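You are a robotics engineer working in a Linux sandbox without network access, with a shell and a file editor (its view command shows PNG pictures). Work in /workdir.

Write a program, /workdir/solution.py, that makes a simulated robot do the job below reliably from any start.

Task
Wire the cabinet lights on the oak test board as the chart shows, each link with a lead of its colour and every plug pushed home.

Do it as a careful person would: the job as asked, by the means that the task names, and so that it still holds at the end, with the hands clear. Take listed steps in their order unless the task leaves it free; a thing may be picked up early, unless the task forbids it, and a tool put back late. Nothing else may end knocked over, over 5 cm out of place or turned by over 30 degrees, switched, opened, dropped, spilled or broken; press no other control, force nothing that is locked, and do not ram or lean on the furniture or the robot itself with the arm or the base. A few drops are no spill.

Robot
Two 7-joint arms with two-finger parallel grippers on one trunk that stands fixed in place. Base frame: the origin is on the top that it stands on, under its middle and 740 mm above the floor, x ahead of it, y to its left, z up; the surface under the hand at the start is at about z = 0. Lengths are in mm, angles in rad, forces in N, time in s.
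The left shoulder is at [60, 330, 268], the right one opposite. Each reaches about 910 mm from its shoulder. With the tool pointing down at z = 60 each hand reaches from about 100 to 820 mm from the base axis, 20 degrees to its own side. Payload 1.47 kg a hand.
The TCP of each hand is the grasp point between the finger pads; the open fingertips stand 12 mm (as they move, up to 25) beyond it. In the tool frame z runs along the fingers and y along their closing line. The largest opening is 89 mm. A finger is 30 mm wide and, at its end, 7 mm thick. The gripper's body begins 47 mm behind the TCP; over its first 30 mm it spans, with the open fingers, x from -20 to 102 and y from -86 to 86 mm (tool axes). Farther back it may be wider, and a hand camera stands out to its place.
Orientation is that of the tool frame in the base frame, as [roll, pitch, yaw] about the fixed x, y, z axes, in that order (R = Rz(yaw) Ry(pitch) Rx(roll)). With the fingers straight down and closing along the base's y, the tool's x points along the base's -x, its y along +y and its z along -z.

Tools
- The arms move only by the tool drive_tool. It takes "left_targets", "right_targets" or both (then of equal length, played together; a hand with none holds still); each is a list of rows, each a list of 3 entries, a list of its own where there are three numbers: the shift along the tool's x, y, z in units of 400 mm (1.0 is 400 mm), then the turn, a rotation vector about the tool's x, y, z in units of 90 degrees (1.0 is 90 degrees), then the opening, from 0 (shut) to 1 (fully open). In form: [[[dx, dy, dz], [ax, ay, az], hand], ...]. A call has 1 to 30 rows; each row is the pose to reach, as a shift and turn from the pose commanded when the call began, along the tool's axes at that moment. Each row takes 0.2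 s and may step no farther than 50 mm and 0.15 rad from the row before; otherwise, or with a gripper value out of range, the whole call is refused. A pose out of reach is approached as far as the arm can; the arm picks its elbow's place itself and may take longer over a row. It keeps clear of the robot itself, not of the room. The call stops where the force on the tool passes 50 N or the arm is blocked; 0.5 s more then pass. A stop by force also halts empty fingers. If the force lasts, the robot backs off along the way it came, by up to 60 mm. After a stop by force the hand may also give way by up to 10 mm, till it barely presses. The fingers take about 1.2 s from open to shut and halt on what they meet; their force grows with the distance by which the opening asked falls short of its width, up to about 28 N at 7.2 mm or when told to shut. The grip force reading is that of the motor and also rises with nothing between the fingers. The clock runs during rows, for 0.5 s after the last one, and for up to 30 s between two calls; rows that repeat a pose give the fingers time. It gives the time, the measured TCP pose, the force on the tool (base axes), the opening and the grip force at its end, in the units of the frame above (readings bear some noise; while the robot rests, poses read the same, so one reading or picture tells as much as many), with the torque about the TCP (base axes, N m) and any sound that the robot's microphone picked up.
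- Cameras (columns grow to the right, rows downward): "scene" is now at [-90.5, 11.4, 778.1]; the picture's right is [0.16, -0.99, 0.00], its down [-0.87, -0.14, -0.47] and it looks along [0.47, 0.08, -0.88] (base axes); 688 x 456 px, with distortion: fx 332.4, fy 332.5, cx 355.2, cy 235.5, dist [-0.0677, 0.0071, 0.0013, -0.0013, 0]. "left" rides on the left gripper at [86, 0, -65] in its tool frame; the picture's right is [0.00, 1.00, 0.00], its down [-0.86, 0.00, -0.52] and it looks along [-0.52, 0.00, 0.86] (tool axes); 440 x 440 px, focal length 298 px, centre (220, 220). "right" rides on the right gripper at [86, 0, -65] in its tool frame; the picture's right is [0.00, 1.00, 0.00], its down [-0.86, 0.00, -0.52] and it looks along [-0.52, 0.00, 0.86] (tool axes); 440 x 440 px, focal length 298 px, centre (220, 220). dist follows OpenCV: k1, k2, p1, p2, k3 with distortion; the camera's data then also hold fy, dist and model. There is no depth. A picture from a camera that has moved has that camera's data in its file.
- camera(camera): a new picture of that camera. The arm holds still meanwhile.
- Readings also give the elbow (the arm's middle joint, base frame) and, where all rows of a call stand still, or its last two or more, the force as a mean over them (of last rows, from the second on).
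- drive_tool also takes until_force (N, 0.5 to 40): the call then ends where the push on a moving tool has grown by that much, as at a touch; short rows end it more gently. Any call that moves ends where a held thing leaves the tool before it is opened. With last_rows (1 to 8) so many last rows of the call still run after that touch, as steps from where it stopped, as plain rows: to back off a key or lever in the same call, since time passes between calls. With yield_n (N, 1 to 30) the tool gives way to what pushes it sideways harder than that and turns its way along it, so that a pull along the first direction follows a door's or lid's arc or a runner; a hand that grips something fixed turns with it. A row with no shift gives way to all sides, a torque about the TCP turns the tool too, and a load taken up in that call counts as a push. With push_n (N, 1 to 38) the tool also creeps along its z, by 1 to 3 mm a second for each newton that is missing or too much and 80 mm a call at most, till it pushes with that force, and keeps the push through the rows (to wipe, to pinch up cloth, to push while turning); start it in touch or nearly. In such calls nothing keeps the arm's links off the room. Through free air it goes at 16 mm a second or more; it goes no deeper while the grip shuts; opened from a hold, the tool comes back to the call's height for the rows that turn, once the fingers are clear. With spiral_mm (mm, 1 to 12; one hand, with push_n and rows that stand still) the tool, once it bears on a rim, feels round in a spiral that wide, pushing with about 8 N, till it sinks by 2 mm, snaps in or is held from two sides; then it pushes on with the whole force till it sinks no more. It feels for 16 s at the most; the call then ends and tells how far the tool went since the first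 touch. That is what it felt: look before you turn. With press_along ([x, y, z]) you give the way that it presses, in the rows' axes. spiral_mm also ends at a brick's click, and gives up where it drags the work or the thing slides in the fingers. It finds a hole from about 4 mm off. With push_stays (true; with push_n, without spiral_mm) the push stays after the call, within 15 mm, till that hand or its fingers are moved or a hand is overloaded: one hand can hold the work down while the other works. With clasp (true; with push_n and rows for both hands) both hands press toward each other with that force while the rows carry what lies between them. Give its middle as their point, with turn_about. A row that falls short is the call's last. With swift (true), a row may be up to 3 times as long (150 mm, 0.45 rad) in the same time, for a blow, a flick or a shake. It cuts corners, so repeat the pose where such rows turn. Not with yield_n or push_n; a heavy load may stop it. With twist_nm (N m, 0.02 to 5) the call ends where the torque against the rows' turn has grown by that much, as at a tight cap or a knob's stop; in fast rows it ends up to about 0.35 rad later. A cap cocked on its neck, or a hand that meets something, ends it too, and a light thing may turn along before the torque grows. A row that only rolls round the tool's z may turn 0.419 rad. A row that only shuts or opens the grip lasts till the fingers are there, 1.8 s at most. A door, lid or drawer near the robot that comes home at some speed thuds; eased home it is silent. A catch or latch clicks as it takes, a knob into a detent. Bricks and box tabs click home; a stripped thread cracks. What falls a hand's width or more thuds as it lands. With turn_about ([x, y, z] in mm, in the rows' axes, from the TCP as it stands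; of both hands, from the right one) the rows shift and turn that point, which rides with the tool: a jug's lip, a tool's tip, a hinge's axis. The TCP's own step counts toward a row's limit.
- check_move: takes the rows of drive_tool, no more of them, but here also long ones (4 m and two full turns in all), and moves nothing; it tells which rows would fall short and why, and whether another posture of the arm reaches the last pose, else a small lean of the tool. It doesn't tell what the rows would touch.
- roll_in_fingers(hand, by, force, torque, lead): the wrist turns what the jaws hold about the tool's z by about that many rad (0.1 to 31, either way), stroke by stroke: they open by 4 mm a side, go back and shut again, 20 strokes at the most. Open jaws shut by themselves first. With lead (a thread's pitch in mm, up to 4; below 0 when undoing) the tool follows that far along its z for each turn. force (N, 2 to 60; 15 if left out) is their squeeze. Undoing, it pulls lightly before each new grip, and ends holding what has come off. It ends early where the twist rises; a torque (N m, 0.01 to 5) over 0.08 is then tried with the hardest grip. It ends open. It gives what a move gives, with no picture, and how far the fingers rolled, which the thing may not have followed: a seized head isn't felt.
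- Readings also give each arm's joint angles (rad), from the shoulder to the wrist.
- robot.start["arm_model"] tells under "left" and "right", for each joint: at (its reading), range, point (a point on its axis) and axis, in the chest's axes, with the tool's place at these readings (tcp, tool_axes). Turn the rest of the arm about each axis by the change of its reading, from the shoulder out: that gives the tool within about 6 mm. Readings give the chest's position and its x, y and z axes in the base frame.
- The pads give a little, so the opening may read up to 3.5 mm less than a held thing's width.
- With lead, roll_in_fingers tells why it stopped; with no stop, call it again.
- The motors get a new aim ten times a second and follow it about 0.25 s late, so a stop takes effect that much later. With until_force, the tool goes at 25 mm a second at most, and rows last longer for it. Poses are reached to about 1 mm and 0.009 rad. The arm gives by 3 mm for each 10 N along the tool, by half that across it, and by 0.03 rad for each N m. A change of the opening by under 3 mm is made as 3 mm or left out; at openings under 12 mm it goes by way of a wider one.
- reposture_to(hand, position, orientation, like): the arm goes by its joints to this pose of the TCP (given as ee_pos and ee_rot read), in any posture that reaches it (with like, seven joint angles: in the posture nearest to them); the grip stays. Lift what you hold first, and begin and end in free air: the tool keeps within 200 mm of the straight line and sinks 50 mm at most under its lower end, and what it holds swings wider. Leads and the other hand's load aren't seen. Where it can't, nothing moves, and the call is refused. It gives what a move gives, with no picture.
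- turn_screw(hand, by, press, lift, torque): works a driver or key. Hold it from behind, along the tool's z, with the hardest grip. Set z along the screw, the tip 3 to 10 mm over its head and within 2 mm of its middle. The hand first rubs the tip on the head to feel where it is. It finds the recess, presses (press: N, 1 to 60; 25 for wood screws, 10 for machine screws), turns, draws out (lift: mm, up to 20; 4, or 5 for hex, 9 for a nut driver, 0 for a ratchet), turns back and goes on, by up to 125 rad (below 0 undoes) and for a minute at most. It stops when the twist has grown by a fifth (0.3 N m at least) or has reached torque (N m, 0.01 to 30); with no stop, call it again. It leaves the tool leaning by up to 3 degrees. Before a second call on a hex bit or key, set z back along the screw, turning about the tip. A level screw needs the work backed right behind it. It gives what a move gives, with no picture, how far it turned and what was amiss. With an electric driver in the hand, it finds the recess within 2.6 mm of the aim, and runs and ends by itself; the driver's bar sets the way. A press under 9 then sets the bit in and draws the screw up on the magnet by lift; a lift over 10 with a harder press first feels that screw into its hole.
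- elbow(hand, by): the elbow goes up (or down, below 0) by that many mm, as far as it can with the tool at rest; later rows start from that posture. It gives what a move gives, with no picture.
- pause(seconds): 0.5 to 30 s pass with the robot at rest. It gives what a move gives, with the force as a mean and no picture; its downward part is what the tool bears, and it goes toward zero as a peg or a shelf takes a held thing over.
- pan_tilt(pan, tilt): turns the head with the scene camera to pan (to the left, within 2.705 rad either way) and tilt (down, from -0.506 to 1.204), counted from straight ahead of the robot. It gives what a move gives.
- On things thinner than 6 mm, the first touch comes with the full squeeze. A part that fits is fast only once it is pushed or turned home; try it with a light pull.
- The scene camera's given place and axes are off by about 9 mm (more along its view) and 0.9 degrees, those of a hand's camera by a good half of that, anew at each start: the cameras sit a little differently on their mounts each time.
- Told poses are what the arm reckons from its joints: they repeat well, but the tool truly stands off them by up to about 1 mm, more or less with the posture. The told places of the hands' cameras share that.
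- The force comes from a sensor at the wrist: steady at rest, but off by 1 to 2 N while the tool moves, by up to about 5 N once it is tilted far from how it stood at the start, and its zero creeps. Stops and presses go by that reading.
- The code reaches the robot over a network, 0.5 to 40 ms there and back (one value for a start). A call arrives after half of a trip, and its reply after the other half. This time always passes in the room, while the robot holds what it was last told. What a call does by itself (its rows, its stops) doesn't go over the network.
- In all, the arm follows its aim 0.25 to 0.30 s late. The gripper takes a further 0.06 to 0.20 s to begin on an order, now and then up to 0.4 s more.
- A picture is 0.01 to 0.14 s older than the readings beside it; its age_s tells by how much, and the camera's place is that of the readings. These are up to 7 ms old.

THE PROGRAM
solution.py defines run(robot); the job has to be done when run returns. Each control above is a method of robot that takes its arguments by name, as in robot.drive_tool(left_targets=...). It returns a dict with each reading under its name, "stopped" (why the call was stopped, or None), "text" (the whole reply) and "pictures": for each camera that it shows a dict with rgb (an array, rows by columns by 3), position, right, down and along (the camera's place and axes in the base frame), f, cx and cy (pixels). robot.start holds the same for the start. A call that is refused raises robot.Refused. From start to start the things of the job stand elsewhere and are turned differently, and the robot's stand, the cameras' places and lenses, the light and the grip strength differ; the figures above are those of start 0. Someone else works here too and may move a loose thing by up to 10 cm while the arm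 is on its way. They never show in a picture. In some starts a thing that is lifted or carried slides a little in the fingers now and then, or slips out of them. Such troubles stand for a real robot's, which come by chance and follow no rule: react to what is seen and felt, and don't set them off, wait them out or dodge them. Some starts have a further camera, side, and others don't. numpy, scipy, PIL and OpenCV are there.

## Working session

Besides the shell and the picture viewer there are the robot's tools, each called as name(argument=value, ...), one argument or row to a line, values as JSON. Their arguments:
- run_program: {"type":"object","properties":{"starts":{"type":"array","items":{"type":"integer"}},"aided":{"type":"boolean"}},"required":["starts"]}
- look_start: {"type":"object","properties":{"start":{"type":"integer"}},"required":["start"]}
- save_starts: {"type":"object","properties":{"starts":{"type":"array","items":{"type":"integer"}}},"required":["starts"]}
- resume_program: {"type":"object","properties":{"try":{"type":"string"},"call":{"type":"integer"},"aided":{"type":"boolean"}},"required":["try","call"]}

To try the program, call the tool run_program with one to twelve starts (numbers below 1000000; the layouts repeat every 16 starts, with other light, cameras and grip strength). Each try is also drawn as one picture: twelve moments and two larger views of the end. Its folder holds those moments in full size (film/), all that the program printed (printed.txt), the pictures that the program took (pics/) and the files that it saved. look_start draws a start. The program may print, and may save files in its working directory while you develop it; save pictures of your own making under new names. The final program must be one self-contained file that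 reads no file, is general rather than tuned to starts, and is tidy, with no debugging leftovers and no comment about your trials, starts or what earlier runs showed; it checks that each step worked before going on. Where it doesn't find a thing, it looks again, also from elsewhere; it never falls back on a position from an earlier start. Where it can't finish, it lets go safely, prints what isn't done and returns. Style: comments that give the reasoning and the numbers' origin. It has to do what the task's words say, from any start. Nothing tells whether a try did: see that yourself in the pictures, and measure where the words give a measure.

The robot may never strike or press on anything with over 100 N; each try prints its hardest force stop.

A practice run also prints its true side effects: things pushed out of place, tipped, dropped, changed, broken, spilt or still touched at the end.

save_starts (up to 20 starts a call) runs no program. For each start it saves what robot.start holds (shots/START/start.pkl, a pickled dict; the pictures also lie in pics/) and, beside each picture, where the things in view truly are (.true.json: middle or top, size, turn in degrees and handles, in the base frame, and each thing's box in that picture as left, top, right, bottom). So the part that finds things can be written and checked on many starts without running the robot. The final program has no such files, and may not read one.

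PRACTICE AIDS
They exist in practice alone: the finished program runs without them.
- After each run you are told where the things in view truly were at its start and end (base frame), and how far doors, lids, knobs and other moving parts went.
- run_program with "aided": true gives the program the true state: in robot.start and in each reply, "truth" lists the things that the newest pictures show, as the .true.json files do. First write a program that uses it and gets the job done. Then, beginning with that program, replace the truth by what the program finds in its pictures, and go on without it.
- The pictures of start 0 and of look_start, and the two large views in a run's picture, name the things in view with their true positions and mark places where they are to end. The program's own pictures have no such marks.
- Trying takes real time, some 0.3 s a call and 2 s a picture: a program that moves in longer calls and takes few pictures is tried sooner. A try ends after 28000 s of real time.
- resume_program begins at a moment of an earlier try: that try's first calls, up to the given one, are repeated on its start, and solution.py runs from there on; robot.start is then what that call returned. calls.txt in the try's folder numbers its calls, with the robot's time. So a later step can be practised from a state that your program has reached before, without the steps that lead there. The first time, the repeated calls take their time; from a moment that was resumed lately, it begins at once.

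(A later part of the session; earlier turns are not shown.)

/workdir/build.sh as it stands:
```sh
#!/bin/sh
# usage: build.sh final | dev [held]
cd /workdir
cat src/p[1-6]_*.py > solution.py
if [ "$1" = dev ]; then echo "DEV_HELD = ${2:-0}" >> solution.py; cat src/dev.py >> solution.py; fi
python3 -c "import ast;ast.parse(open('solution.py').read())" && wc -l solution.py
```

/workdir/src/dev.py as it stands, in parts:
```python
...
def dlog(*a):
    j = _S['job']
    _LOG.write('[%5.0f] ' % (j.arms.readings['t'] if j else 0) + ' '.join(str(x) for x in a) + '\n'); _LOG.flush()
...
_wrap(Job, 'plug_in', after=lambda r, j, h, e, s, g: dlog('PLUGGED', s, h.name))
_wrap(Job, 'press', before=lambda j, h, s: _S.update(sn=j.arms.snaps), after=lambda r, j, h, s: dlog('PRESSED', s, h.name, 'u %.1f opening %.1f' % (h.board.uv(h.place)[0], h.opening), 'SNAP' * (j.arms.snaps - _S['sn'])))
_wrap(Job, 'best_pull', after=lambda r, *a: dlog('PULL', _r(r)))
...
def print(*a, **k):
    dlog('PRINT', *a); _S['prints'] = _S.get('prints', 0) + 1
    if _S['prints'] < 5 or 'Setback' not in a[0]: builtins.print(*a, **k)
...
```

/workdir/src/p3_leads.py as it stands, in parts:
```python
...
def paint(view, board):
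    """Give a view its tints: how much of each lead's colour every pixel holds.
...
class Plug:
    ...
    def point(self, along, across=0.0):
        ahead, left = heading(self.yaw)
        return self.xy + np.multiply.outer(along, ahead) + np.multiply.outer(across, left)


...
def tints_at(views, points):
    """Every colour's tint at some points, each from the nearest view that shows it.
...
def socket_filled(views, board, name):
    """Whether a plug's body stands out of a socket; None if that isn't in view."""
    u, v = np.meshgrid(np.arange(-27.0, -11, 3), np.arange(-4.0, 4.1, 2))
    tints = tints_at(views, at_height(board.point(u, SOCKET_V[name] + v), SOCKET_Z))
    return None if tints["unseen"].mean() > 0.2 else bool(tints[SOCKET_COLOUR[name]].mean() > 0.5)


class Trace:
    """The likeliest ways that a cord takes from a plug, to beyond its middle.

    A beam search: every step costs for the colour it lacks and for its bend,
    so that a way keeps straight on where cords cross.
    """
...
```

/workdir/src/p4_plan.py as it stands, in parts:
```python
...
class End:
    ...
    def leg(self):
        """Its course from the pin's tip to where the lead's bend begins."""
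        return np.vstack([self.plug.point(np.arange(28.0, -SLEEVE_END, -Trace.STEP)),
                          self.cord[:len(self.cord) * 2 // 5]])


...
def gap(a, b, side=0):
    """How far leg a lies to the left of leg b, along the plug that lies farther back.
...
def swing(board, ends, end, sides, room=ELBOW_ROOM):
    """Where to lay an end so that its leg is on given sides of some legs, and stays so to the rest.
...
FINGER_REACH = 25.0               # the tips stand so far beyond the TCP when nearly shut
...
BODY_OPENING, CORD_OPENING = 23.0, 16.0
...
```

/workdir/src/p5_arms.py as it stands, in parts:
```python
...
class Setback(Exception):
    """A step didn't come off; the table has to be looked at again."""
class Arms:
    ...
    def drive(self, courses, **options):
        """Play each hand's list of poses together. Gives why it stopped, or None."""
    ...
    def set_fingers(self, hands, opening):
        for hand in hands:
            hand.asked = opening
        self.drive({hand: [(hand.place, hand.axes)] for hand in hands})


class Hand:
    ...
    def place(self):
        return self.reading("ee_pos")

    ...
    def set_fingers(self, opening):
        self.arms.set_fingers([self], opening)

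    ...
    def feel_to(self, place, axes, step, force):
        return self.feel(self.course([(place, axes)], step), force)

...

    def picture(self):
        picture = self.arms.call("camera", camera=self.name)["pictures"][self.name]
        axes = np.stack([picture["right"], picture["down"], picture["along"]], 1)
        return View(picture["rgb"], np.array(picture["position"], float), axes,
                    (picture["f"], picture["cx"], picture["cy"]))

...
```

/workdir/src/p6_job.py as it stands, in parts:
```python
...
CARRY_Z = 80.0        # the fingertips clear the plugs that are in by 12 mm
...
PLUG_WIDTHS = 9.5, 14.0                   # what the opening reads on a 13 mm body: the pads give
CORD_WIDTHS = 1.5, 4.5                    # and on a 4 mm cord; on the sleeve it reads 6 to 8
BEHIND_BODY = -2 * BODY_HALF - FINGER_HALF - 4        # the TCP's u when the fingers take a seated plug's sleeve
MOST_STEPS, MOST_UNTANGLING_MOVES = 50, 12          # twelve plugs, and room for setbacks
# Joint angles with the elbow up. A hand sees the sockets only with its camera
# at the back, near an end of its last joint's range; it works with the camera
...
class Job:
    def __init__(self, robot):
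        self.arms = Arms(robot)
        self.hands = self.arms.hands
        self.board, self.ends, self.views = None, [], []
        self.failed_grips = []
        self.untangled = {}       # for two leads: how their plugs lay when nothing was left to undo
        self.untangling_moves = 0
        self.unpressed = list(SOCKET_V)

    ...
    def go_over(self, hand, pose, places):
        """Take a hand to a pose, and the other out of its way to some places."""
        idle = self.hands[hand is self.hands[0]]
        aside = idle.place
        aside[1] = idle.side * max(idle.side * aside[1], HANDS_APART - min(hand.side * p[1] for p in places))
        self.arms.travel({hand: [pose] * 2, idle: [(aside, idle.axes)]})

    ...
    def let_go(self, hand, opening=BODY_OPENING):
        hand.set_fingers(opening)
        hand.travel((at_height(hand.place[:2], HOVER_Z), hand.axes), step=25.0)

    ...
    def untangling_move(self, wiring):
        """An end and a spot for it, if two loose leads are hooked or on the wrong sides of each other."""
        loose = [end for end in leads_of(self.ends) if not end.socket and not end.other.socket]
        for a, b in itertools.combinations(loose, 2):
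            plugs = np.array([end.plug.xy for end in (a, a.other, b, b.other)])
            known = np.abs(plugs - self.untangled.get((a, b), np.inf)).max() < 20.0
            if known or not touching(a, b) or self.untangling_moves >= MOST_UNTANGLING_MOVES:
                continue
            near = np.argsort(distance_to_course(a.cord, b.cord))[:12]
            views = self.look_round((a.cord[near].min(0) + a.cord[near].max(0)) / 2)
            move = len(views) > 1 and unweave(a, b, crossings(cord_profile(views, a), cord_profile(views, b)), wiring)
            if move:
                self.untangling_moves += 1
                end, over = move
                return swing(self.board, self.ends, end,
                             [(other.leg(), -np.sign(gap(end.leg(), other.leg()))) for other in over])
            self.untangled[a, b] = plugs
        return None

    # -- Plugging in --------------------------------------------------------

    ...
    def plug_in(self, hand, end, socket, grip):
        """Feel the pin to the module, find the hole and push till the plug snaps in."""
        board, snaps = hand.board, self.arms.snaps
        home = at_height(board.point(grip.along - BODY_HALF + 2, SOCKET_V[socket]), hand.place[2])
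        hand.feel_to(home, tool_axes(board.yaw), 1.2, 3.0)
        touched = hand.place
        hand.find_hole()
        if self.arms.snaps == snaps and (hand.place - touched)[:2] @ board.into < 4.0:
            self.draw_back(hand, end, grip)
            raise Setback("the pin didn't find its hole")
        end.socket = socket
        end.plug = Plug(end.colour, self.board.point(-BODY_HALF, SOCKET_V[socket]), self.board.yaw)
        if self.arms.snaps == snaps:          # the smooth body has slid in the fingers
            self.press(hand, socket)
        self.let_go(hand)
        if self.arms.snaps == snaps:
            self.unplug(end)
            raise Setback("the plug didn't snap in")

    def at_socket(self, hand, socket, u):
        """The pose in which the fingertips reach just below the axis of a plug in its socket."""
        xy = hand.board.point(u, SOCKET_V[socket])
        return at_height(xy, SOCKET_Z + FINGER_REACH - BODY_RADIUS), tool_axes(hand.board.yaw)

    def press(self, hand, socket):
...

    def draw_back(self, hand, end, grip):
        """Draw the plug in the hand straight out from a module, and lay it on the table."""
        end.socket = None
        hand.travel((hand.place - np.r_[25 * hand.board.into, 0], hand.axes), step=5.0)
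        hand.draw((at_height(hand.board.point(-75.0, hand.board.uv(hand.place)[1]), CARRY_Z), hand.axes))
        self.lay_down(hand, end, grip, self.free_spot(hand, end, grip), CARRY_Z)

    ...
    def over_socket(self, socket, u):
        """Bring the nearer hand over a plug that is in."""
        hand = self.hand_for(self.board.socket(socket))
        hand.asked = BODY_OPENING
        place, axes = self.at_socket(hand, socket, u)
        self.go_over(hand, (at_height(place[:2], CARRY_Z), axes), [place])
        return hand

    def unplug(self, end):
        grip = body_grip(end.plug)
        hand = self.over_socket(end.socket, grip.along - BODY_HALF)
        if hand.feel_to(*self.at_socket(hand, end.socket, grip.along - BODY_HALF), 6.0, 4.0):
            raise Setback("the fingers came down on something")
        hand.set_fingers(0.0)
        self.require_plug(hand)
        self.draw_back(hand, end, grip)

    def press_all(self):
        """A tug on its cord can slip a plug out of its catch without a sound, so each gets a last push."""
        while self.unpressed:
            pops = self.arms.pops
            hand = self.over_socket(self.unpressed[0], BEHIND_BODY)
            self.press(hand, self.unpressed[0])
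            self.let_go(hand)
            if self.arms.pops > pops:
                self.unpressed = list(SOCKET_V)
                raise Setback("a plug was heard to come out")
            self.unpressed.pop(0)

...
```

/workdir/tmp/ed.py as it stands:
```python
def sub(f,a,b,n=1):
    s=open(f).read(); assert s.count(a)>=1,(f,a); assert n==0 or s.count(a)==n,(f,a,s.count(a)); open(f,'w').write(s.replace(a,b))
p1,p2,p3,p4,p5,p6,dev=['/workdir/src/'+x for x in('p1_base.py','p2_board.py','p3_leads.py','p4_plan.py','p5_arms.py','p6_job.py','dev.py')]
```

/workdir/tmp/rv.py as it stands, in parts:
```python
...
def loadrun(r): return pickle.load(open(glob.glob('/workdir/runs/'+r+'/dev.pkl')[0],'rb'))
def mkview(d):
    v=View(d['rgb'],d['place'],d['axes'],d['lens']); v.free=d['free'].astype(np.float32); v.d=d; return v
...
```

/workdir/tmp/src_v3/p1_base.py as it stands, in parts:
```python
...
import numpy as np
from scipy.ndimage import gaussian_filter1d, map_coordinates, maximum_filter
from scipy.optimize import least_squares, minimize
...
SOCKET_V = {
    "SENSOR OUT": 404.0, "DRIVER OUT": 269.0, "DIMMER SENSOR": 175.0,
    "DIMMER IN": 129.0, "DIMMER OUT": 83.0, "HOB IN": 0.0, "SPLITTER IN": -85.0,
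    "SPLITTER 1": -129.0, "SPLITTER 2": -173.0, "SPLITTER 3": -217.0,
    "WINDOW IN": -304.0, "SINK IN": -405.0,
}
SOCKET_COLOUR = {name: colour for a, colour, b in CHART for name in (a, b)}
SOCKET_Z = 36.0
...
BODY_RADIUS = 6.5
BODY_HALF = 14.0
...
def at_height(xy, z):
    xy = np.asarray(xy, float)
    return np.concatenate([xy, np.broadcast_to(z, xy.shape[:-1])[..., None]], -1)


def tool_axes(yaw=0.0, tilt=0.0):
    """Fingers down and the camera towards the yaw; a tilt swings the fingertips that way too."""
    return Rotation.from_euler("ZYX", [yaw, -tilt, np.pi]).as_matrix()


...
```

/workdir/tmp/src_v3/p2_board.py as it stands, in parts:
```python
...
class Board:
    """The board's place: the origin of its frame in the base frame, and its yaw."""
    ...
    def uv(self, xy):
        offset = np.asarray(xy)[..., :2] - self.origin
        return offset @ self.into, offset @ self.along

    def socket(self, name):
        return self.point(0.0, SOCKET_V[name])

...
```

```bash
cd /workdir && cp -r src tmp/src_v4 && cat > tmp/e.py <<'E'
exec(open('/workdir/tmp/ed.py').read())
sub(p1,"from scipy.ndimage import gaussian_filter1d, map_coordinates, maximum_filter","from scipy.ndimage import gaussian_filter1d, map_coordinates, maximum_filter, uniform_filter")
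sub(p3,'''    """Whether a plug's body stands out of a socket; None if that isn't in view."""
    u, v = np.meshgrid(np.arange(-27.0, -11, 3), np.arange(-4.0, 4.1, 2))
    tints = tints_at(views, at_height(board.point(u, SOCKET_V[name] + v), SOCKET_Z))
    return None if tints["unseen"].mean() > 0.2 else bool(tints[SOCKET_COLOUR[name]].mean() > 0.5)
''','''    """Whether a plug's body stands out of a socket; None if that isn't in view.

    Any view may show a solid patch of 18 by 10 mm there. From high up, a
    camera's last 0.02 rad of error are 8 mm.
    """
    u, v = np.meshgrid(np.arange(-32.0, 4, 2), np.arange(-12.0, 12.1, 2))
    tints = [tints_at([view], at_height(board.point(u, SOCKET_V[name] + v), SOCKET_Z)) for view in views]
    solid = [uniform_filter(tint[SOCKET_COLOUR[name]], (5, 9), mode="constant").max()
             for tint in tints if tint["unseen"].mean() < 0.1]
    return bool(max(solid) > 0.7) if solid else None
''')
sub(p5,'''    def picture(self):''','''    def push_straight(self):
        """Push to the camera's side, giving way to all other sides.

        A stiff arm bends aside as it pushes, and that jams a pin in its socket.
        A plug's catch takes about 12 N.
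        """
        self.arms.drive({self: [(self.place, self.axes)] * 15}, push_n=18.0, press_along=[1, 0, 0], yield_n=1.0)

    def picture(self):''')
s=open(p6).read()
a=s.index("    def at_socket(self"); b=s.index("    def draw_back(self")
s=s[:a]+'''    def straddle(self, hand, socket, u, z):
        """Feel the open fingers down on both sides of a plug that is in, till the TCP is at z."""
        hand.feel_to(at_height(hand.board.point(u, SOCKET_V[socket]), z), tool_axes(hand.board.yaw), 6.0, 4.0)
        if hand.place[2] > TIPS_AT_SOCKET + 2.0 or hand.board.uv(hand.place)[0] > u + 4.0:
            raise Setback(f"the fingers met something before {socket}")

    def press(self, hand, end):
        """Push a plug that stands in its socket by its sleeve: the fingers can't slide past the body.

        With the TCP on the plug's axis, the push doesn't tip the hand.
        """
        for u in (BEHIND_BODY, BEHIND_BODY - 6, BEHIND_BODY - 12):
            if hand.asked == 0.0:
                hand.set_fingers(CORD_OPENING + 2)
            self.straddle(hand, end.socket, u, SOCKET_Z + 3.0)
            hand.set_fingers(0.0)
            if hand.opening < PLUG_WIDTHS[0]:
                break
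        if hand.opening < CORD_WIDTHS[0]:
            socket, end.socket = end.socket, None
            raise Setback(f"there is no plug in {socket}")
        hand.push_straight()

'''+s[b:]
open(p6,'w').write(s)
sub(p6,"            self.press(hand, socket)\n        self.let_go(hand)\n        if self.arms.snaps","            self.press(hand, end)\n        self.let_go(hand)\n        if self.arms.snaps")
sub(p6,'''        place, axes = self.at_socket(hand, socket, u)
        self.go_over(hand, (at_height(place[:2], CARRY_Z), axes), [place])
''','''        xy = hand.board.point(u, SOCKET_V[socket])
        self.go_over(hand, (at_height(xy, CARRY_Z), tool_axes(hand.board.yaw)), [xy])
''')
sub(p6,'''        if hand.feel_to(*self.at_socket(hand, end.socket, grip.along - BODY_HALF), 6.0, 4.0):
            raise Setback("the fingers came down on something")
''','''        self.straddle(hand, end.socket, grip.along - BODY_HALF, TIPS_AT_SOCKET)
''')
sub(p6,'''            pops = self.arms.pops
            hand = self.over_socket(self.unpressed[0], BEHIND_BODY)
            self.press(hand, self.unpressed[0])
''','''            pops, end = self.arms.pops, next(end for end in self.ends if end.socket == self.unpressed[0])
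            hand = self.over_socket(end.socket, BEHIND_BODY)
            self.press(hand, end)
''')
sub(p6,'''MOST_STEPS, MOST_UNTANGLING_MOVES = 50, 12          # twelve plugs, and room for setbacks
''','''TIPS_AT_SOCKET = SOCKET_Z + FINGER_REACH - BODY_RADIUS        # the TCP's z with the tips just below its axis
MOST_STEPS, MOST_UNTANGLING_MOVES = 70, 12          # twelve plugs, and room for setbacks
''')
sub(p6,"        self.untangling_moves = 0\n","        self.untangling_moves = []\n")
sub(p6,"or self.untangling_moves >= MOST_UNTANGLING_MOVES","or len(self.untangling_moves) >= MOST_UNTANGLING_MOVES")
sub(p6,'''                self.untangling_moves += 1
                end, over = move
                return swing(self.board, self.ends, end,
                             [(other.leg(), -np.sign(gap(end.leg(), other.leg()))) for other in over])
''','''                end, over = move
                moved, spot = swing(self.board, self.ends, end,
                                    [(other.leg(), -np.sign(gap(end.leg(), other.leg()))) for other in over])
                if self.untangling_moves.count((moved, move)) < 2:        # what twice didn't help won't a third time
                    self.untangling_moves.append((moved, move))
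                    return moved, spot
''')
sub(dev,"after=lambda r, j, h, s: dlog('PRESSED', s,","after=lambda r, j, h, s: dlog('PRESSED', s.socket,")
E
python3 tmp/e.py && ./build.sh dev && cat > tmp/s3.py <<'E'
exec(open('/workdir/tmp/rv.py').read().split("if __name__")[0])
F=[];Em=[]
for r in sorted(glob.glob('/workdir/runs/018*')):
    D=loadrun(r.split('/')[-1])
    for k,S in list(enumerate(D['states']))[::3]:
        b=Board(*S['board']); V=[paint(mkview(D['views'][j]),b) for j in S['views']]
        plugged=[e['socket'] for e in S['ends']]
        for name in SOCKET_V:
            u, v = np.meshgrid(np.arange(-32.0, 4, 2), np.arange(-12.0, 12.1, 2))
            tints = [tints_at([view], at_height(b.point(u, SOCKET_V[name] + v), SOCKET_Z)) for view in V]
            solid = [uniform_filter(tint[SOCKET_COLOUR[name]], (5, 9), mode="constant").max() for tint in tints if tint["unseen"].mean() < 0.1]
            (F if name in plugged else Em).append((round(float(max(solid)),2) if solid else -1,r[-7:],k,name,len(V)))
print(len(F),sorted(F)[:25]); print(len(Em),sorted(Em)[::-1][:40]); print(np.percentile([e[0] for e in Em],[50,80,90,95]))
E
python3 tmp/s3.py
```

```text
1769 solution.py
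667 [(0.99, 'start27', 21, 'SPLITTER 2', 2), (0.99, 'start27', 24, 'SPLITTER 1', 2), (0.99, 'start27', 27, 'SPLITTER 1', 2), (0.99, 'start27', 27, 'SPLITTER 2', 2), (0.99, 'start27', 30, 'SPLITTER 2', 2), (0.99, 'start27', 33, 'SPLITTER 2', 2), (0.99, 'start27', 36, 'SPLITTER 1', 2), (0.99, 'start27', 39, 'SPLITTER 2', 2), (0.99, 'start27', 42, 'SPLITTER 1', 2), (0.99, 'start27', 42, 'SPLITTER 2', 2), (0.99, 'start27', 45, 'SPLITTER 2', 2), (0.99, 'start30', 12, 'DIMMER SENSOR', 2), (1.0, 'start19', 3, 'DIMMER IN', 2), (1.0, 'start19', 3, 'DIMMER OUT', 2), (1.0, 'start19', 3, 'SINK IN', 2), (1.0, 'start19', 6, 'DIMMER IN', 2), (1.0, 'start19', 6, 'DIMMER OUT', 2), (1.0, 'start19', 6, 'HOB IN', 2), (1.0, 'start19', 6, 'SENSOR OUT', 2), (1.0, 'start19', 6, 'SINK IN', 2), (1.0, 'start19', 9, 'DIMMER IN', 2), (1.0, 'start19', 9, 'DIMMER OUT', 2), (1.0, 'start19', 9, 'DIMMER SENSOR', 2), (1.0, 'start19', 9, 'DRIVER OUT', 2), (1.0, 'start19', 9, 'HOB IN', 2)]
665 [(1.0, 'start39', 42, 'SINK IN', 8), (1.0, 'start39', 39, 'SINK IN', 8), (1.0, 'start39', 39, 'HOB IN', 8), (1.0, 'start39', 36, 'SINK IN', 8), (1.0, 'start39', 36, 'HOB IN', 8), (1.0, 'start39', 33, 'SINK IN', 8), (1.0, 'start39', 33, 'HOB IN', 8), (1.0, 'start39', 30, 'SINK IN', 8), (1.0, 'start39', 27, 'SINK IN', 8), (1.0, 'start39', 24, 'SINK IN', 8), (1.0, 'start39', 21, 'SINK IN', 8), (1.0, 'start39', 18, 'SINK IN', 8), (1.0, 'start39', 15, 'SINK IN', 8), (1.0, 'start39', 12, 'SINK IN', 8), (1.0, 'start39', 9, 'SINK IN', 8), (1.0, 'start27', 9, 'SPLITTER 1', 2), (1.0, 'start27', 3, 'SPLITTER 1', 2), (1.0, 'start20', 9, 'SPLITTER 2', 2), (1.0, 'start20', 9, 'SPLITTER 1', 2), (1.0, 'start20', 6, 'SPLITTER 2', 2), (1.0, 'start20', 6, 'SPLITTER 1', 2), (1.0, 'start20', 3, 'SPLITTER 2', 2), (1.0, 'start20', 3, 'SPLITTER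 1', 2), (1.0, 'start20', 0, 'SPLITTER 2', 2), (1.0, 'start20', 0, 'SPLITTER 1', 2), (0.99, 'start27', 6, 'SPLITTER 1', 2), (0.99, 'start20', 12, 'SPLITTER 1', 2), (0.92, 'start27', 15, 'SPLITTER 1', 2), (0.92, 'start27', 12, 'SPLITTER 1', 2), (0.91, 'start27', 18, 'SPLITTER 1', 2), (0.82, 'start34', 3, 'SPLITTER 1', 2), (0.81, 'start26', 6, 'SPLITTER 3', 2), (0.8, 'start27', 21, 'SPLITTER 1', 2), (0.79, 'start34', 0, 'SPLITTER 1', 2), (0.79, 'start26', 0, 'SPLITTER 3', 2), (0.76, 'start26', 12, 'SPLITTER 3', 2), (0.76, 'start26', 9, 'SPLITTER 3', 2), (0.74, 'start26', 3, 'SPLITTER 3', 2), (0.73, 'start26', 15, 'SPLITTER 3', 2), (0.72, 'start27', 9, 'WINDOW IN', 2)]
[0.01 0.04 0.15 0.79]
```

```bash
cd /workdir && sed -i 's/return bool(max(solid) > 0.7) if solid else None/return bool(max(solid) > 0.8) if solid else None/' src/p3_leads.py && ./build.sh dev && ls runs/018_start19 && cat runs/018_start19/printed.txt && du -sh runs && df -h /workdir | tail -1
```

```text
1769 solution.py
calls.txt
dev.pkl
dev.txt
film
film.png
pics
printed.txt
solution.py
All links are plugged as the chart shows.
plugged 12 surveys 17 t 579 real 1010
5.8G	runs
/dev/vda        252G  7.5G   74G  10% /
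```

run_program(
  starts=[96,97,98,99,100,101,102,103,104,105,106,107],
  aided=false,
)

```text
start 96: the program ran to its end; ended at 720 s after 425 calls; force stops 0; side effects: none; picture: runs/024_start96/film.png
truly, at the start (base frame, mm): yellow lead middle [256.0, 277.0, 4.0]; yellow plug middle [353.0, 353.0, 7.0], turned -65.0 degrees; yellow plug middle [377.0, 299.0, 7.0], turned -70.0 degrees; red lead middle [321.0, 256.0, 3.0]; red plug middle [443.0, 240.0, 7.0], turned -109.0 degrees; red plug middle [418.0, 184.0, 7.0], turned -109.0 degrees; red lead middle [280.0, 109.0, 3.0]; red plug middle [401.0, 124.0, 7.0], turned -96.0 degrees; red plug middle [392.0, 65.0, 7.0], turned -94.0 degrees; black lead middle [314.0, 37.0, 4.0]; black plug middle [430.0, -5.0, 7.0], turned -123.0 degrees; black plug middle [396.0, -55.0, 7.0], turned -126.0 degrees; black lead middle [333.0, -206.0, 3.0]; black plug middle [432.0, -133.0, 7.0], turned -68.0 degrees; black plug middle [455.0, -189.0, 7.0], turned -68.0 degrees; black lead middle [262.0, -313.0, 3.0]
truly, at the end (base frame, mm): yellow lead middle [373.0, 325.0, 18.0]; yellow plug middle [478.0, 440.0, 36.0], turned -90.0 degrees; yellow plug middle [478.0, 211.0, 36.0], turned -90.0 degrees; red lead middle [363.0, 234.0, 15.0]; red plug middle [476.0, 305.0, 35.0], turned -90.0 degrees; red plug middle [476.0, 165.0, 35.0], turned -90.0 degrees; red lead middle [365.0, 35.0, 19.0]; red plug middle [476.0, 119.0, 36.0], turned -90.0 degrees; red plug middle [476.0, -49.0, 36.0], turned -90.0 degrees; black lead middle [362.0, -29.0, 17.0]; black plug middle [478.0, 35.0, 36.0], turned -90.0 degrees; black plug middle [478.0, -93.0, 36.0], turned -90.0 degrees; black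 lead middle [361.0, -226.0, 17.0]; black plug middle [478.0, -181.0, 36.0], turned -90.0 degrees; black plug middle [478.0, -268.0, 36.0], turned -90.0 degrees; black lead middle [373.0, -254.0, 21.0]
All links are plugged as the chart shows.
plugged 12 surveys 19 t 720 real 1240

start 97: the program ran to its end; ended at 714 s after 416 calls; force stops 0; side effects: none; picture: runs/024_start97/film.png
truly, at the start (base frame, mm): yellow lead middle [284.0, 321.0, 3.0]; yellow plug middle [400.0, 279.0, 7.0], turned -124.0 degrees; yellow plug middle [367.0, 229.0, 7.0], turned -124.0 degrees; red lead middle [233.0, 53.0, 3.0]; red plug middle [338.0, 113.0, 7.0], turned -74.0 degrees; red plug middle [355.0, 55.0, 7.0], turned -74.0 degrees; red lead middle [298.0, -58.0, 3.0]; red plug middle [404.0, 2.0, 7.0], turned -75.0 degrees; red plug middle [420.0, -56.0, 7.0], turned -75.0 degrees; black lead middle [272.0, -145.0, 4.0]; black plug middle [391.0, -110.0, 7.0], turned -88.0 degrees; black plug middle [391.0, -168.0, 7.0], turned -89.0 degrees; black lead middle [268.0, -207.0, 4.0]; black plug middle [391.0, -215.0, 6.0], turned -104.0 degrees; black plug middle [375.0, -268.0, 7.0], turned -110.0 degrees; black lead middle [259.0, -388.0, 3.0]
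truly, at the end (base frame, mm): yellow lead middle [373.0, 225.0, 18.0]; yellow plug middle [478.0, 340.0, 36.0], turned -90.0 degrees; yellow plug middle [478.0, 111.0, 36.0], turned -89.0 degrees; red lead middle [363.0, 134.0, 16.0]; red plug middle [476.0, 205.0, 36.0], turned -91.0 degrees; red plug middle [476.0, 65.0, 35.0], turned -90.0 degrees; red lead middle [365.0, -65.0, 18.0]; red plug middle [476.0, 19.0, 36.0], turned -90.0 degrees; red plug middle [476.0, -149.0, 36.0], turned -90.0 degrees; black lead middle [362.0, -130.0, 17.0]; black plug middle [478.0, -65.0, 36.0], turned -90.0 degrees; black plug middle [478.0, -193.0, 35.0], turned -90.0 degrees; black lead middle [360.0, -326.0, 16.0]; black plug middle [478.0, -281.0, 36.0], turned -90.0 degrees; black plug middle [478.0, -368.0, 35.0], turned -90.0 degrees; black lead middle [373.0, -354.0, 21.0]
All links are plugged as the chart shows.
plugged 12 surveys 19 t 714 real 1212

start 98: the program ran to its end; ended at 738 s after 453 calls; force stops 0; side effects: none; picture: runs/024_start98/film.png
truly, at the start (base frame, mm): yellow lead middle [339.0, 175.0, 3.0]; yellow plug middle [440.0, 247.0, 7.0], turned -68.0 degrees; yellow plug middle [462.0, 191.0, 7.0], turned -68.0 degrees; red lead middle [273.0, 91.0, 4.0]; red plug middle [396.0, 115.0, 7.0], turned -91.0 degrees; red plug middle [386.0, 59.0, 7.0], turned -91.0 degrees; red lead middle [286.0, 18.0, 4.0]; red plug middle [406.0, 2.0, 7.0], turned -109.0 degrees; red plug middle [384.0, -54.0, 6.0], turned -113.0 degrees; black lead middle [331.0, -158.0, 3.0]; black plug middle [446.0, -112.0, 7.0], turned -82.0 degrees; black plug middle [453.0, -171.0, 7.0], turned -81.0 degrees; black lead middle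 [250.0, -231.0, 3.0]; black plug middle [370.0, -242.0, 7.0], turned -107.0 degrees; black plug middle [359.0, -292.0, 7.0], turned -107.0 degrees; black lead middle [276.0, -334.0, 3.0]
truly, at the end (base frame, mm): yellow lead middle [373.0, 225.0, 18.0]; yellow plug middle [478.0, 340.0, 36.0], turned -90.0 degrees; yellow plug middle [478.0, 111.0, 36.0], turned -90.0 degrees; red lead middle [363.0, 134.0, 16.0]; red plug middle [476.0, 205.0, 35.0], turned -91.0 degrees; red plug middle [476.0, 65.0, 35.0], turned -90.0 degrees; red lead middle [365.0, -66.0, 18.0]; red plug middle [476.0, 18.0, 35.0], turned -89.0 degrees; red plug middle [476.0, -149.0, 36.0], turned -90.0 degrees; black lead middle [362.0, -131.0, 17.0]; black plug middle [478.0, -65.0, 36.0], turned -90.0 degrees; black plug middle [478.0, -193.0, 36.0], turned -90.0 degrees; black lead middle [360.0, -326.0, 16.0]; black plug middle [478.0, -281.0, 36.0], turned -90.0 degrees; black plug middle [478.0, -368.0, 36.0], turned -90.0 degrees; black lead middle [373.0, -354.0, 21.0]
All links are plugged as the chart shows.
plugged 12 surveys 19 t 738 real 1190

start 99: the program ran to its end; ended at 673 s after 368 calls; force stops 0; side effects: none; picture: runs/024_start99/film.png
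truly, at the start (base frame, mm): yellow lead middle [312.0, 221.0, 3.0]; yellow plug middle [435.0, 214.0, 7.0], turned -107.0 degrees; yellow plug middle [417.0, 157.0, 7.0], turned -107.0 degrees; red lead middle [307.0, 107.0, 3.0]; red plug middle [429.0, 102.0, 7.0], turned -107.0 degrees; red plug middle [411.0, 45.0, 7.0], turned -107.0 degrees; red lead middle [272.0, -89.0, 3.0]; red plug middle [390.0, -59.0, 7.0], turned -89.0 degrees; red plug middle [390.0, -118.0, 7.0], turned -89.0 degrees; black lead middle [297.0, -197.0, 4.0]; black plug middle [408.0, -156.0, 7.0], turned -83.0 degrees; black plug middle [422.0, -197.0, 7.0], turned -81.0 degrees; black lead middle [339.0, -231.0, 3.0]; black plug middle [452.0, -283.0, 7.0], turned -128.0 degrees; black plug middle [412.0, -329.0, 7.0], turned -127.0 degrees; black lead middle [298.0, -493.0, 3.0]
truly, at the end (base frame, mm): yellow lead middle [373.0, 175.0, 18.0]; yellow plug middle [478.0, 290.0, 36.0], turned -90.0 degrees; yellow plug middle [478.0, 61.0, 36.0], turned -89.0 degrees; red lead middle [363.0, 84.0, 17.0]; red plug middle [476.0, 155.0, 36.0], turned -90.0 degrees; red plug middle [476.0, 15.0, 35.0], turned -89.0 degrees; red lead middle [365.0, -115.0, 19.0]; red plug middle [476.0, -31.0, 36.0], turned -90.0 degrees; red plug middle [476.0, -199.0, 36.0], turned -90.0 degrees; black lead middle [362.0, -179.0, 16.0]; black plug middle [478.0, -115.0, 36.0], turned -90.0 degrees; black plug middle [478.0, -243.0, 35.0], turned -90.0 degrees; black lead middle [360.0, -376.0, 16.0]; black plug middle [478.0, -331.0, 36.0], turned -90.0 degrees; black plug middle [478.0, -418.0, 35.0], turned -90.0 degrees; black lead middle [373.0, -404.0, 21.0]
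Setback: SPLITTER 1: the plug didn't snap in.
All links are plugged as the chart shows.
plugged 12 surveys 18 t 673 real 1098

start 100: the program ran to its end; ended at 752 s after 443 calls; force stops 0; side effects: none; picture: runs/024_start100/film.png
truly, at the start (base frame, mm): yellow lead middle [233.0, 336.0, 3.0]; yellow plug middle [342.0, 394.0, 7.0], turned -76.0 degrees; yellow plug middle [356.0, 336.0, 7.0], turned -76.0 degrees; red lead middle [220.0, 189.0, 3.0]; red plug middle [326.0, 253.0, 7.0], turned -74.0 degrees; red plug middle [338.0, 193.0, 7.0], turned -77.0 degrees; red lead middle [264.0, 156.0, 4.0]; red plug middle [384.0, 131.0, 6.0], turned -119.0 degrees; red plug middle [356.0, 77.0, 6.0], turned -113.0 degrees; black lead middle [208.0, -26.0, 3.0]; black plug middle [323.0, 20.0, 7.0], turned -82.0 degrees; black plug middle [331.0, -39.0, 7.0], turned -82.0 degrees; black lead middle [292.0, -104.0, 3.0]; black plug middle [412.0, -76.0, 7.0], turned -91.0 degrees; black plug middle [411.0, -136.0, 7.0], turned -91.0 degrees; black lead middle [256.0, -310.0, 3.0]
truly, at the end (base frame, mm): yellow lead middle [323.0, 325.0, 18.0]; yellow plug middle [428.0, 440.0, 36.0], turned -90.0 degrees; yellow plug middle [428.0, 211.0, 36.0], turned -90.0 degrees; red lead middle [313.0, 233.0, 16.0]; red plug middle [426.0, 305.0, 36.0], turned -91.0 degrees; red plug middle [426.0, 165.0, 36.0], turned -90.0 degrees; red lead middle [314.0, 35.0, 20.0]; red plug middle [426.0, 119.0, 36.0], turned -90.0 degrees; red plug middle [426.0, -49.0, 36.0], turned -90.0 degrees; black lead middle [312.0, -28.0, 17.0]; black plug middle [428.0, 35.0, 36.0], turned -90.0 degrees; black plug middle [428.0, -93.0, 36.0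], turned -90.0 degrees; black lead middle [310.0, -226.0, 16.0]; black plug middle [428.0, -181.0, 36.0], turned -90.0 degrees; black plug middle [428.0, -268.0, 36.0], turned -90.0 degrees; black lead middle [323.0, -254.0, 21.0]
All links are plugged as the chart shows.
plugged 12 surveys 21 t 752 real 1241

start 101: the program ran to its end; ended at 1075 s after 681 calls; force stops 2, the hardest at 85 N; side effects: none; picture: runs/024_start101/film.png
truly, at the start (base frame, mm): yellow lead middle [343.0, 307.0, 3.0]; yellow plug middle [440.0, 384.0, 7.0], turned -64.0 degrees; yellow plug middle [464.0, 329.0, 7.0], turned -66.0 degrees; red lead middle [261.0, 263.0, 4.0]; red plug middle [373.0, 215.0, 7.0], turned -121.0 degrees; red plug middle [341.0, 175.0, 7.0], turned -125.0 degrees; red lead middle [336.0, 74.0, 3.0]; red plug middle [441.0, 135.0, 7.0], turned -74.0 degrees; red plug middle [458.0, 78.0, 7.0], turned -74.0 degrees; black lead middle [266.0, -68.0, 3.0]; black plug middle [374.0, -8.0, 7.0], turned -75.0 degrees; black plug middle [389.0, -66.0, 7.0], turned -75.0 degrees; black lead middle [289.0, -160.0, 4.0]; black plug middle [411.0, -130.0, 7.0], turned -89.0 degrees; black plug middle [407.0, -190.0, 6.0], turned -90.0 degrees; black lead middle [250.0, -233.0, 4.0]
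truly, at the end (base frame, mm): yellow lead middle [373.0, 326.0, 18.0]; yellow plug middle [478.0, 440.0, 36.0], turned -90.0 degrees; yellow plug middle [478.0, 211.0, 36.0], turned -90.0 degrees; red lead middle [363.0, 236.0, 15.0]; red plug middle [476.0, 305.0, 35.0], turned -90.0 degrees; red plug middle [476.0, 165.0, 35.0], turned -89.0 degrees; red lead middle [364.0, 36.0, 20.0]; red plug middle [476.0, 119.0, 35.0], turned -90.0 degrees; red plug middle [476.0, -49.0, 36.0], turned -90.0 degrees; black lead middle [362.0, -27.0, 17.0]; black plug middle [478.0, 35.0, 36.0], turned -90.0 degrees; black plug middle [478.0, -93.0, 36.0], turned -90.0 degrees; black lead middle [361.0, -229.0, 17.0]; black plug middle [478.0, -181.0, 36.0], turned -91.0 degrees; black plug middle [478.0, -268.0, 36.0], turned -90.0 degrees; black lead middle [374.0, -256.0, 29.0]
Setback: WINDOW IN: something lies over the plug.
Setback: WINDOW IN: the fingers came down on something.
Setback: WINDOW IN: the fingers came down on something.
Setback: WINDOW IN: the fingers came down on something.
The plug has come out of SPLITTER 2.
The plug has come out of SINK IN.
All links are plugged as the chart shows.
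plugged 12 surveys 41 t 1075 real 1851

start 102: the program ran to its end; ended at 612 s after 321 calls; force stops 0; side effects: none; picture: runs/024_start102/film.png
truly, at the start (base frame, mm): yellow lead middle [206.0, 241.0, 3.0]; yellow plug middle [317.0, 296.0, 7.0], turned -78.0 degrees; yellow plug middle [330.0, 237.0, 7.0], turned -78.0 degrees; red lead middle [314.0, 168.0, 3.0]; red plug middle [428.0, 210.0, 7.0], turned -84.0 degrees; red plug middle [434.0, 151.0, 7.0], turned -84.0 degrees; red lead middle [326.0, 6.0, 3.0]; red plug middle [443.0, 41.0, 7.0], turned -87.0 degrees; red plug middle [445.0, -19.0, 7.0], turned -87.0 degrees; black lead middle [333.0, -74.0, 3.0]; black plug middle [456.0, -56.0, 7.0], turned -96.0 degrees; black plug middle [449.0, -116.0, 7.0], turned -96.0 degrees; black lead middle [281.0, -170.0, 3.0]; black plug middle [405.0, -170.0, 7.0], turned -105.0 degrees; black plug middle [390.0, -228.0, 7.0], turned -105.0 degrees; black lead middle [280.0, -286.0, 3.0]
truly, at the end (base frame, mm): yellow lead middle [373.0, 273.0, 18.0]; yellow plug middle [478.0, 390.0, 36.0], turned -90.0 degrees; yellow plug middle [478.0, 161.0, 36.0], turned -90.0 degrees; red lead middle [360.0, 185.0, 15.0]; red plug middle [476.0, 255.0, 35.0], turned -91.0 degrees; red plug middle [470.0, 115.0, 34.0], turned -91.0 degrees; red lead middle [365.0, -16.0, 17.0]; red plug middle [476.0, 69.0, 35.0], turned -90.0 degrees; red plug middle [476.0, -99.0, 36.0], turned -90.0 degrees; black lead middle [362.0, -79.0, 17.0]; black plug middle [478.0, -15.0, 36.0], turned -91.0 degrees; black plug middle [478.0, -143.0, 36.0], turned -90.0 degrees; black lead middle [360.0, -277.0, 16.0]; black plug middle [478.0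, -231.0, 36.0], turned -90.0 degrees; black plug middle [478.0, -318.0, 35.0], turned -90.0 degrees; black lead middle [373.0, -304.0, 21.0]
Setback: DIMMER IN: the fingers met something before DIMMER IN.
All links are plugged as the chart shows.
plugged 12 surveys 16 t 612 real 990

start 103: the program ran to its end; ended at 709 s after 421 calls; force stops 0; side effects: none; picture: runs/024_start103/film.png
truly, at the start (base frame, mm): yellow lead middle [288.0, 390.0, 3.0]; yellow plug middle [393.0, 454.0, 7.0], turned -73.0 degrees; yellow plug middle [411.0, 396.0, 7.0], turned -73.0 degrees; red lead middle [311.0, 262.0, 3.0]; red plug middle [433.0, 265.0, 7.0], turned -103.0 degrees; red plug middle [419.0, 206.0, 7.0], turned -103.0 degrees; red lead middle [271.0, 141.0, 3.0]; red plug middle [391.0, 158.0, 7.0], turned -96.0 degrees; red plug middle [385.0, 99.0, 7.0], turned -96.0 degrees; black lead middle [275.0, -20.0, 4.0]; black plug middle [378.0, 49.0, 7.0], turned -70.0 degrees; black plug middle [396.0, -5.0, 7.0], turned -70.0 degrees; black lead middle [315.0, -64.0, 4.0]; black plug middle [438.0, -59.0, 6.0], turned -100.0 degrees; black plug middle [425.0, -117.0, 6.0], turned -102.0 degrees; black lead middle [280.0, -235.0, 3.0]
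truly, at the end (base frame, mm): yellow lead middle [373.0, 375.0, 19.0]; yellow plug middle [478.0, 490.0, 36.0], turned -90.0 degrees; yellow plug middle [478.0, 261.0, 36.0], turned -89.0 degrees; red lead middle [363.0, 283.0, 16.0]; red plug middle [476.0, 355.0, 36.0], turned -90.0 degrees; red plug middle [476.0, 215.0, 35.0], turned -91.0 degrees; red lead middle [365.0, 84.0, 18.0]; red plug middle [476.0, 169.0, 35.0], turned -90.0 degrees; red plug middle [476.0, 1.0, 36.0], turned -90.0 degrees; black lead middle [362.0, 23.0, 17.0]; black plug middle [478.0, 85.0, 36.0], turned -90.0 degrees; black plug middle [478.0, -43.0, 36.0], turned -90.0 degrees; black lead middle [360.0, -176.0, 16.0]; black plug middle [478.0, -131.0, 36.0], turned -90.0 degrees; black plug middle [478.0, -218.0, 36.0], turned -90.0 degrees; black lead middle [373.0, -204.0, 21.0]
All links are plugged as the chart shows.
plugged 12 surveys 20 t 709 real 1208

start 104: the program ran to its end; ended at 689 s after 427 calls; force stops 0; side effects: none; picture: runs/024_start104/film.png
truly, at the start (base frame, mm): yellow lead middle [275.0, 384.0, 3.0]; yellow plug middle [393.0, 348.0, 7.0], turned -121.0 degrees; yellow plug middle [362.0, 297.0, 7.0], turned -121.0 degrees; red lead middle [194.0, 178.0, 3.0]; red plug middle [300.0, 237.0, 7.0], turned -75.0 degrees; red plug middle [315.0, 179.0, 7.0], turned -75.0 degrees; red lead middle [230.0, 51.0, 3.0]; red plug middle [331.0, 101.0, 7.0], turned -78.0 degrees; red plug middle [357.0, 56.0, 7.0], turned -79.0 degrees; black lead middle [282.0, -29.0, 3.0]; black plug middle [405.0, -24.0, 7.0], turned -102.0 degrees; black plug middle [394.0, -82.0, 7.0], turned -102.0 degrees; black lead middle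 [199.0, -21.0, 4.0]; black plug middle [315.0, -44.0, 6.0], turned -114.0 degrees; black plug middle [302.0, -97.0, 6.0], turned -118.0 degrees; black lead middle [288.0, -274.0, 3.0]
truly, at the end (base frame, mm): yellow lead middle [323.0, 324.0, 18.0]; yellow plug middle [428.0, 440.0, 36.0], turned -90.0 degrees; yellow plug middle [428.0, 211.0, 36.0], turned -90.0 degrees; red lead middle [313.0, 234.0, 16.0]; red plug middle [426.0, 305.0, 35.0], turned -91.0 degrees; red plug middle [426.0, 165.0, 35.0], turned -91.0 degrees; red lead middle [315.0, 34.0, 18.0]; red plug middle [426.0, 119.0, 35.0], turned -90.0 degrees; red plug middle [426.0, -49.0, 36.0], turned -90.0 degrees; black lead middle [312.0, -30.0, 17.0]; black plug middle [428.0, 35.0, 36.0], turned -91.0 degrees; black plug middle [428.0, -93.0, 35.0], turned -90.0 degrees; black lead middle [310.0, -227.0, 18.0]; black plug middle [428.0, -181.0, 36.0], turned -90.0 degrees; black plug middle [428.0, -268.0, 36.0], turned -90.0 degrees; black lead middle [324.0, -255.0, 18.0]
All links are plugged as the chart shows.
plugged 12 surveys 18 t 689 real 1126

start 105: the program ran to its end; ended at 729 s after 446 calls; force stops 0; side effects: none; picture: runs/024_start105/film.png
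truly, at the start (base frame, mm): yellow lead middle [266.0, 252.0, 3.0]; yellow plug middle [388.0, 241.0, 7.0], turned -109.0 degrees; yellow plug middle [369.0, 184.0, 7.0], turned -109.0 degrees; red lead middle [332.0, 98.0, 3.0]; red plug middle [447.0, 137.0, 7.0], turned -86.0 degrees; red plug middle [452.0, 77.0, 7.0], turned -86.0 degrees; red lead middle [309.0, 5.0, 3.0]; red plug middle [430.0, 7.0, 7.0], turned -103.0 degrees; red plug middle [416.0, -52.0, 7.0], turned -103.0 degrees; black lead middle [266.0, -154.0, 3.0]; black plug middle [383.0, -115.0, 7.0], turned -86.0 degrees; black plug middle [387.0, -175.0, 7.0], turned -86.0 degrees; black lead middle [235.0, -234.0, 4.0]; black plug middle [361.0, -223.0, 7.0], turned -97.0 degrees; black plug middle [346.0, -284.0, 7.0], turned -100.0 degrees; black lead middle [310.0, -270.0, 3.0]
truly, at the end (base frame, mm): yellow lead middle [373.0, 224.0, 18.0]; yellow plug middle [478.0, 340.0, 36.0], turned -90.0 degrees; yellow plug middle [478.0, 111.0, 36.0], turned -90.0 degrees; red lead middle [363.0, 133.0, 17.0]; red plug middle [476.0, 205.0, 36.0], turned -90.0 degrees; red plug middle [476.0, 65.0, 35.0], turned -90.0 degrees; red lead middle [365.0, -65.0, 19.0]; red plug middle [476.0, 19.0, 36.0], turned -89.0 degrees; red plug middle [476.0, -149.0, 36.0], turned -90.0 degrees; black lead middle [362.0, -129.0, 17.0]; black plug middle [478.0, -65.0, 36.0], turned -90.0 degrees; black plug middle [478.0, -193.0, 36.0], turned -90.0 degrees; black lead middle [360.0, -325.0, 17.0]; black plug middle [478.0, -281.0, 36.0], turned -90.0 degrees; black plug middle [478.0, -368.0, 35.0], turned -90.0 degrees; black lead middle [374.0, -354.0, 17.0]
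Setback: SPLITTER 3: something lies over the plug.
All links are plugged as the chart shows.
plugged 12 surveys 20 t 729 real 1202

start 106: the program ran to its end; ended at 1712 s after 1129 calls; force stops 0; side effects: none; picture: runs/024_start106/film.png
truly, at the start (base frame, mm): yellow lead middle [332.0, 289.0, 3.0]; yellow plug middle [445.0, 240.0, 7.0], turned -128.0 degrees; yellow plug middle [408.0, 192.0, 7.0], turned -128.0 degrees; red lead middle [315.0, 81.0, 3.0]; red plug middle [427.0, 128.0, 7.0], turned -82.0 degrees; red plug middle [436.0, 69.0, 7.0], turned -82.0 degrees; red lead middle [345.0, -81.0, 3.0]; red plug middle [439.0, -4.0, 7.0], turned -65.0 degrees; red plug middle [465.0, -58.0, 7.0], turned -65.0 degrees; black lead middle [309.0, -180.0, 3.0]; black plug middle [417.0, -121.0, 7.0], turned -75.0 degrees; black plug middle [432.0, -179.0, 7.0], turned -75.0 degrees; black lead middle [334.0, -311.0, 4.0]; black plug middle [428.0, -232.0, 6.0], turned -64.0 degrees; black plug middle [455.0, -285.0, 6.0], turned -61.0 degrees; black lead middle [311.0, -331.0, 6.0]
truly, at the end (base frame, mm): yellow lead middle [373.0, 225.0, 18.0]; yellow plug middle [478.0, 340.0, 36.0], turned -90.0 degrees; yellow plug middle [478.0, 111.0, 36.0], turned -90.0 degrees; red lead middle [363.0, 134.0, 16.0]; red plug middle [476.0, 205.0, 36.0], turned -91.0 degrees; red plug middle [476.0, 65.0, 35.0], turned -90.0 degrees; red lead middle [365.0, -64.0, 17.0]; red plug middle [476.0, 19.0, 35.0], turned -89.0 degrees; red plug middle [476.0, -149.0, 36.0], turned -90.0 degrees; black lead middle [375.0, -130.0, 20.0]; black plug middle [478.0, -193.0, 36.0], turned -90.0 degrees; black plug middle [478.0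, -65.0, 36.0], turned -90.0 degrees; black lead middle [361.0, -332.0, 16.0]; black plug middle [478.0, -281.0, 36.0], turned -90.0 degrees; black plug middle [478.0, -368.0, 36.0], turned -90.0 degrees; black lead middle [374.0, -356.0, 18.0]
Setback: SPLITTER 3: something lies over the plug.
Setback: SPLITTER 1: the fingers haven't the lead alone.
Setback: SINK IN: the plug didn't snap in.
Setback: SPLITTER 2: a hand didn't arrive (stopped in row 8 (right hand): the force on the tool changed by as much as was asked; the commanded pose now lies on the row's line, as far along as the tool got).
All links are plugged as the chart shows.
plugged 12 surveys 57 t 1712 real 3110

start 107: the program ran to its end; ended at 1014 s after 620 calls; force stops 0; side effects: none; picture: runs/024_start107/film.png
truly, at the start (base frame, mm): yellow lead middle [274.0, 333.0, 3.0]; yellow plug middle [396.0, 315.0, 7.0], turned -113.0 degrees; yellow plug middle [373.0, 259.0, 7.0], turned -113.0 degrees; red lead middle [293.0, 209.0, 3.0]; red plug middle [413.0, 188.0, 7.0], turned -114.0 degrees; red plug middle [388.0, 133.0, 7.0], turned -114.0 degrees; red lead middle [275.0, -18.0, 3.0]; red plug middle [388.0, 27.0, 7.0], turned -83.0 degrees; red plug middle [395.0, -33.0, 7.0], turned -83.0 degrees; black lead middle [279.0, -106.0, 4.0]; black plug middle [402.0, -119.0, 7.0], turned -116.0 degrees; black plug middle [376.0, -173.0, 7.0], turned -116.0 degrees; black lead middle [173.0, -167.0, 3.0]; black plug middle [290.0, -128.0, 7.0], turned -86.0 degrees; black plug middle [294.0, -188.0, 7.0], turned -86.0 degrees; black lead middle [283.0, -391.0, 3.0]
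truly, at the end (base frame, mm): yellow lead middle [323.0, 226.0, 18.0]; yellow plug middle [428.0, 340.0, 36.0], turned -90.0 degrees; yellow plug middle [428.0, 111.0, 36.0], turned -90.0 degrees; red lead middle [313.0, 135.0, 15.0]; red plug middle [426.0, 205.0, 35.0], turned -91.0 degrees; red plug middle [426.0, 65.0, 35.0], turned -90.0 degrees; red lead middle [315.0, -65.0, 17.0]; red plug middle [426.0, 19.0, 35.0], turned -90.0 degrees; red plug middle [425.0, -149.0, 35.0], turned -89.0 degrees; black lead middle [325.0, -167.0, 20.0]; black plug middle [428.0, -65.0, 36.0], turned -90.0 degrees; black plug middle [428.0, -193.0, 36.0], turned -90.0 degrees; black lead middle [316.0, -298.0, 18.0]; black plug middle [428.0, -281.0, 36.0], turned -91.0 degrees; black plug middle [428.0, -368.0, 36.0], turned -90.0 degrees; black lead middle [324.0, -354.0, 17.0]
Setback: HOB IN: a hand didn't arrive (stopped in row 8 (right hand): the force on the tool changed by as much as was asked; the commanded pose now lies on the row's line, as far along as the tool got).
Setback: HOB IN: something lies over the plug.
Setback: HOB IN: there is no plug in HOB IN.
Setback: HOB IN: the plug didn't snap in.
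All links are plugged as the chart shows.
plugged 12 surveys 25 t 1014 real 1800
```

```bash
cd /workdir && grep -n -B6 -A6 "met something" runs/024_start102/dev.txt | grep -v view | cut -c1-260; grep -B4 "PRESSED DIMMER IN" runs/024_start102/dev.txt | cut -c1-220; grep -h PRESSED runs/024_start*/dev.txt | awk '{print $(NF-4), $(NF-3),$(NF-2),$(NF-1),$NF}' | grep -v SNAP | awk '{print $1,$3}' | sort | uniq -c | awk '{printf "%s:%s(%s) ", $2,$3,$1}'
```

```text
55-[   64] TOOK over 19.1 opening 12.7
56-[   64]   #50 8 {'until_force': 7.0} l [448.8, 113.7, 55.3] F[0.1, 0.1, -0.2] op12.7 el [289]  
57-[   70]   #51 17 {'until_force': 3.0} l [460.2, 114.2, 55.1] F[-0.2, -0.1, 0.8] op12.7 el [288] stopped in row 13 (left hand): touch 
58-[   73]   #52 10 {'push_n': 25.0, 'press_along': [1, 0, 0], 'spiral_mm': 5.0} l [467.0, 114.1, 56.0] F[-7.8, -0.4, -1.7] op12.0 el [289]  ['the left tool went since the first touch: [4.9, -0.3, 1.0]']
59-[   90]   #53 1  l [466.9, 114.2, 56.0] F[-0.1, 0.2, 0.1] op17.6 el [289]  
60-[   92]   #54 6 {'until_force': 4.0} l [444.8, 114.2, 41.7] F[0.2, 0.3, 0.1] op17.6 el [285]  
61:[   94] PRINT Setback: DIMMER IN: the fingers met something before DIMMER IN.
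62-[   94]   #55 1  l [444.8, 114.2, 41.7] F[0.2, 0.3, -0.1] op23.7 el [285]  
63-[   94]   #56 3  l [444.7, 113.9, 115.2] F[0.0, 0.3, 0.0] op23.7 el [299]  
64-[   96]   #57 7  l [331.0, 200.6, 340.0] F[0.2, -0.1, 0.0] op88.8 r [330.4, -249.7, 339.7] F[0.0, 0.0, 0.1] op88.8 el [366, -381]  
67-[   98] SURVEY 2 y0(329,237,13|0.99) y1(316,295,12|0.90) r2(447,-20,1|1.27) r5(430,212,7|1.07) b6(457,-56,-6|1.32) b7(452,-116,-6|1.09) b8(382,-355,-21|1.30) b9(405,-300,-21|1.30) b10(406,-169,-14|1.22) b11(391,-227,-14|1.16)
[  497]   #256 3  l [439.1, 113.0, 79.8] F[-0.4, 0.1, 0.1] op22.8 r [331.1, -250.0, 338.9] F[0.3, 0.0, -0.1] op88.8 el [288, -389]  
[  498]   #257 7 {'until_force': 4.0} l [439.7, 113.6, 39.3] F[-0.3, 0.3, 0.2] op22.8 el [276]  
[  501]   #258 1  l [439.4, 113.7, 39.0] F[-0.8, 0.2, 0.4] op7.1 el [275]  
[  502]   #259 15 {'push_n': 18.0, 'press_along': [1, 0, 0], 'yield_n': 1.0} l [439.9, 113.7, 35.2] F[-19.3, 0.2, 1.4] op7.1 el [275]  
[  506] PRESSED DIMMER IN left u -47.7 opening 7.1 
left:-46.7(1) left:-46.8(1) left:-46.9(2) left:-47.0(1) left:-47.1(2) left:-47.2(4) left:-47.3(4) left:-47.4(5) left:-47.5(2) left:-47.6(6) left:-47.7(8) left:-47.8(5) left:-47.9(9) left:-48.0(7) left:-48.1(3) left:-48.2(2) left:-48.3(2) left:-48.4(1) right:-45.9(1) right:-46.3(1) right:-46.4(2) right:-46.8(3) right:-46.9(2) right:-47.0(1) right:-47.1(4) right:-47.2(6) right:-47.3(13) right:-47.4(5) right:-47.5(4) right:-47.6(8) right:-47.7(8) right:-47.8(7) right:-47.9(7) right:-48.0(6) right:-48.1(1) right:-48.2(5) right:-48.3(2) right:-48.4(1) right:-48.5(1) right:-51.2(1) 
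```

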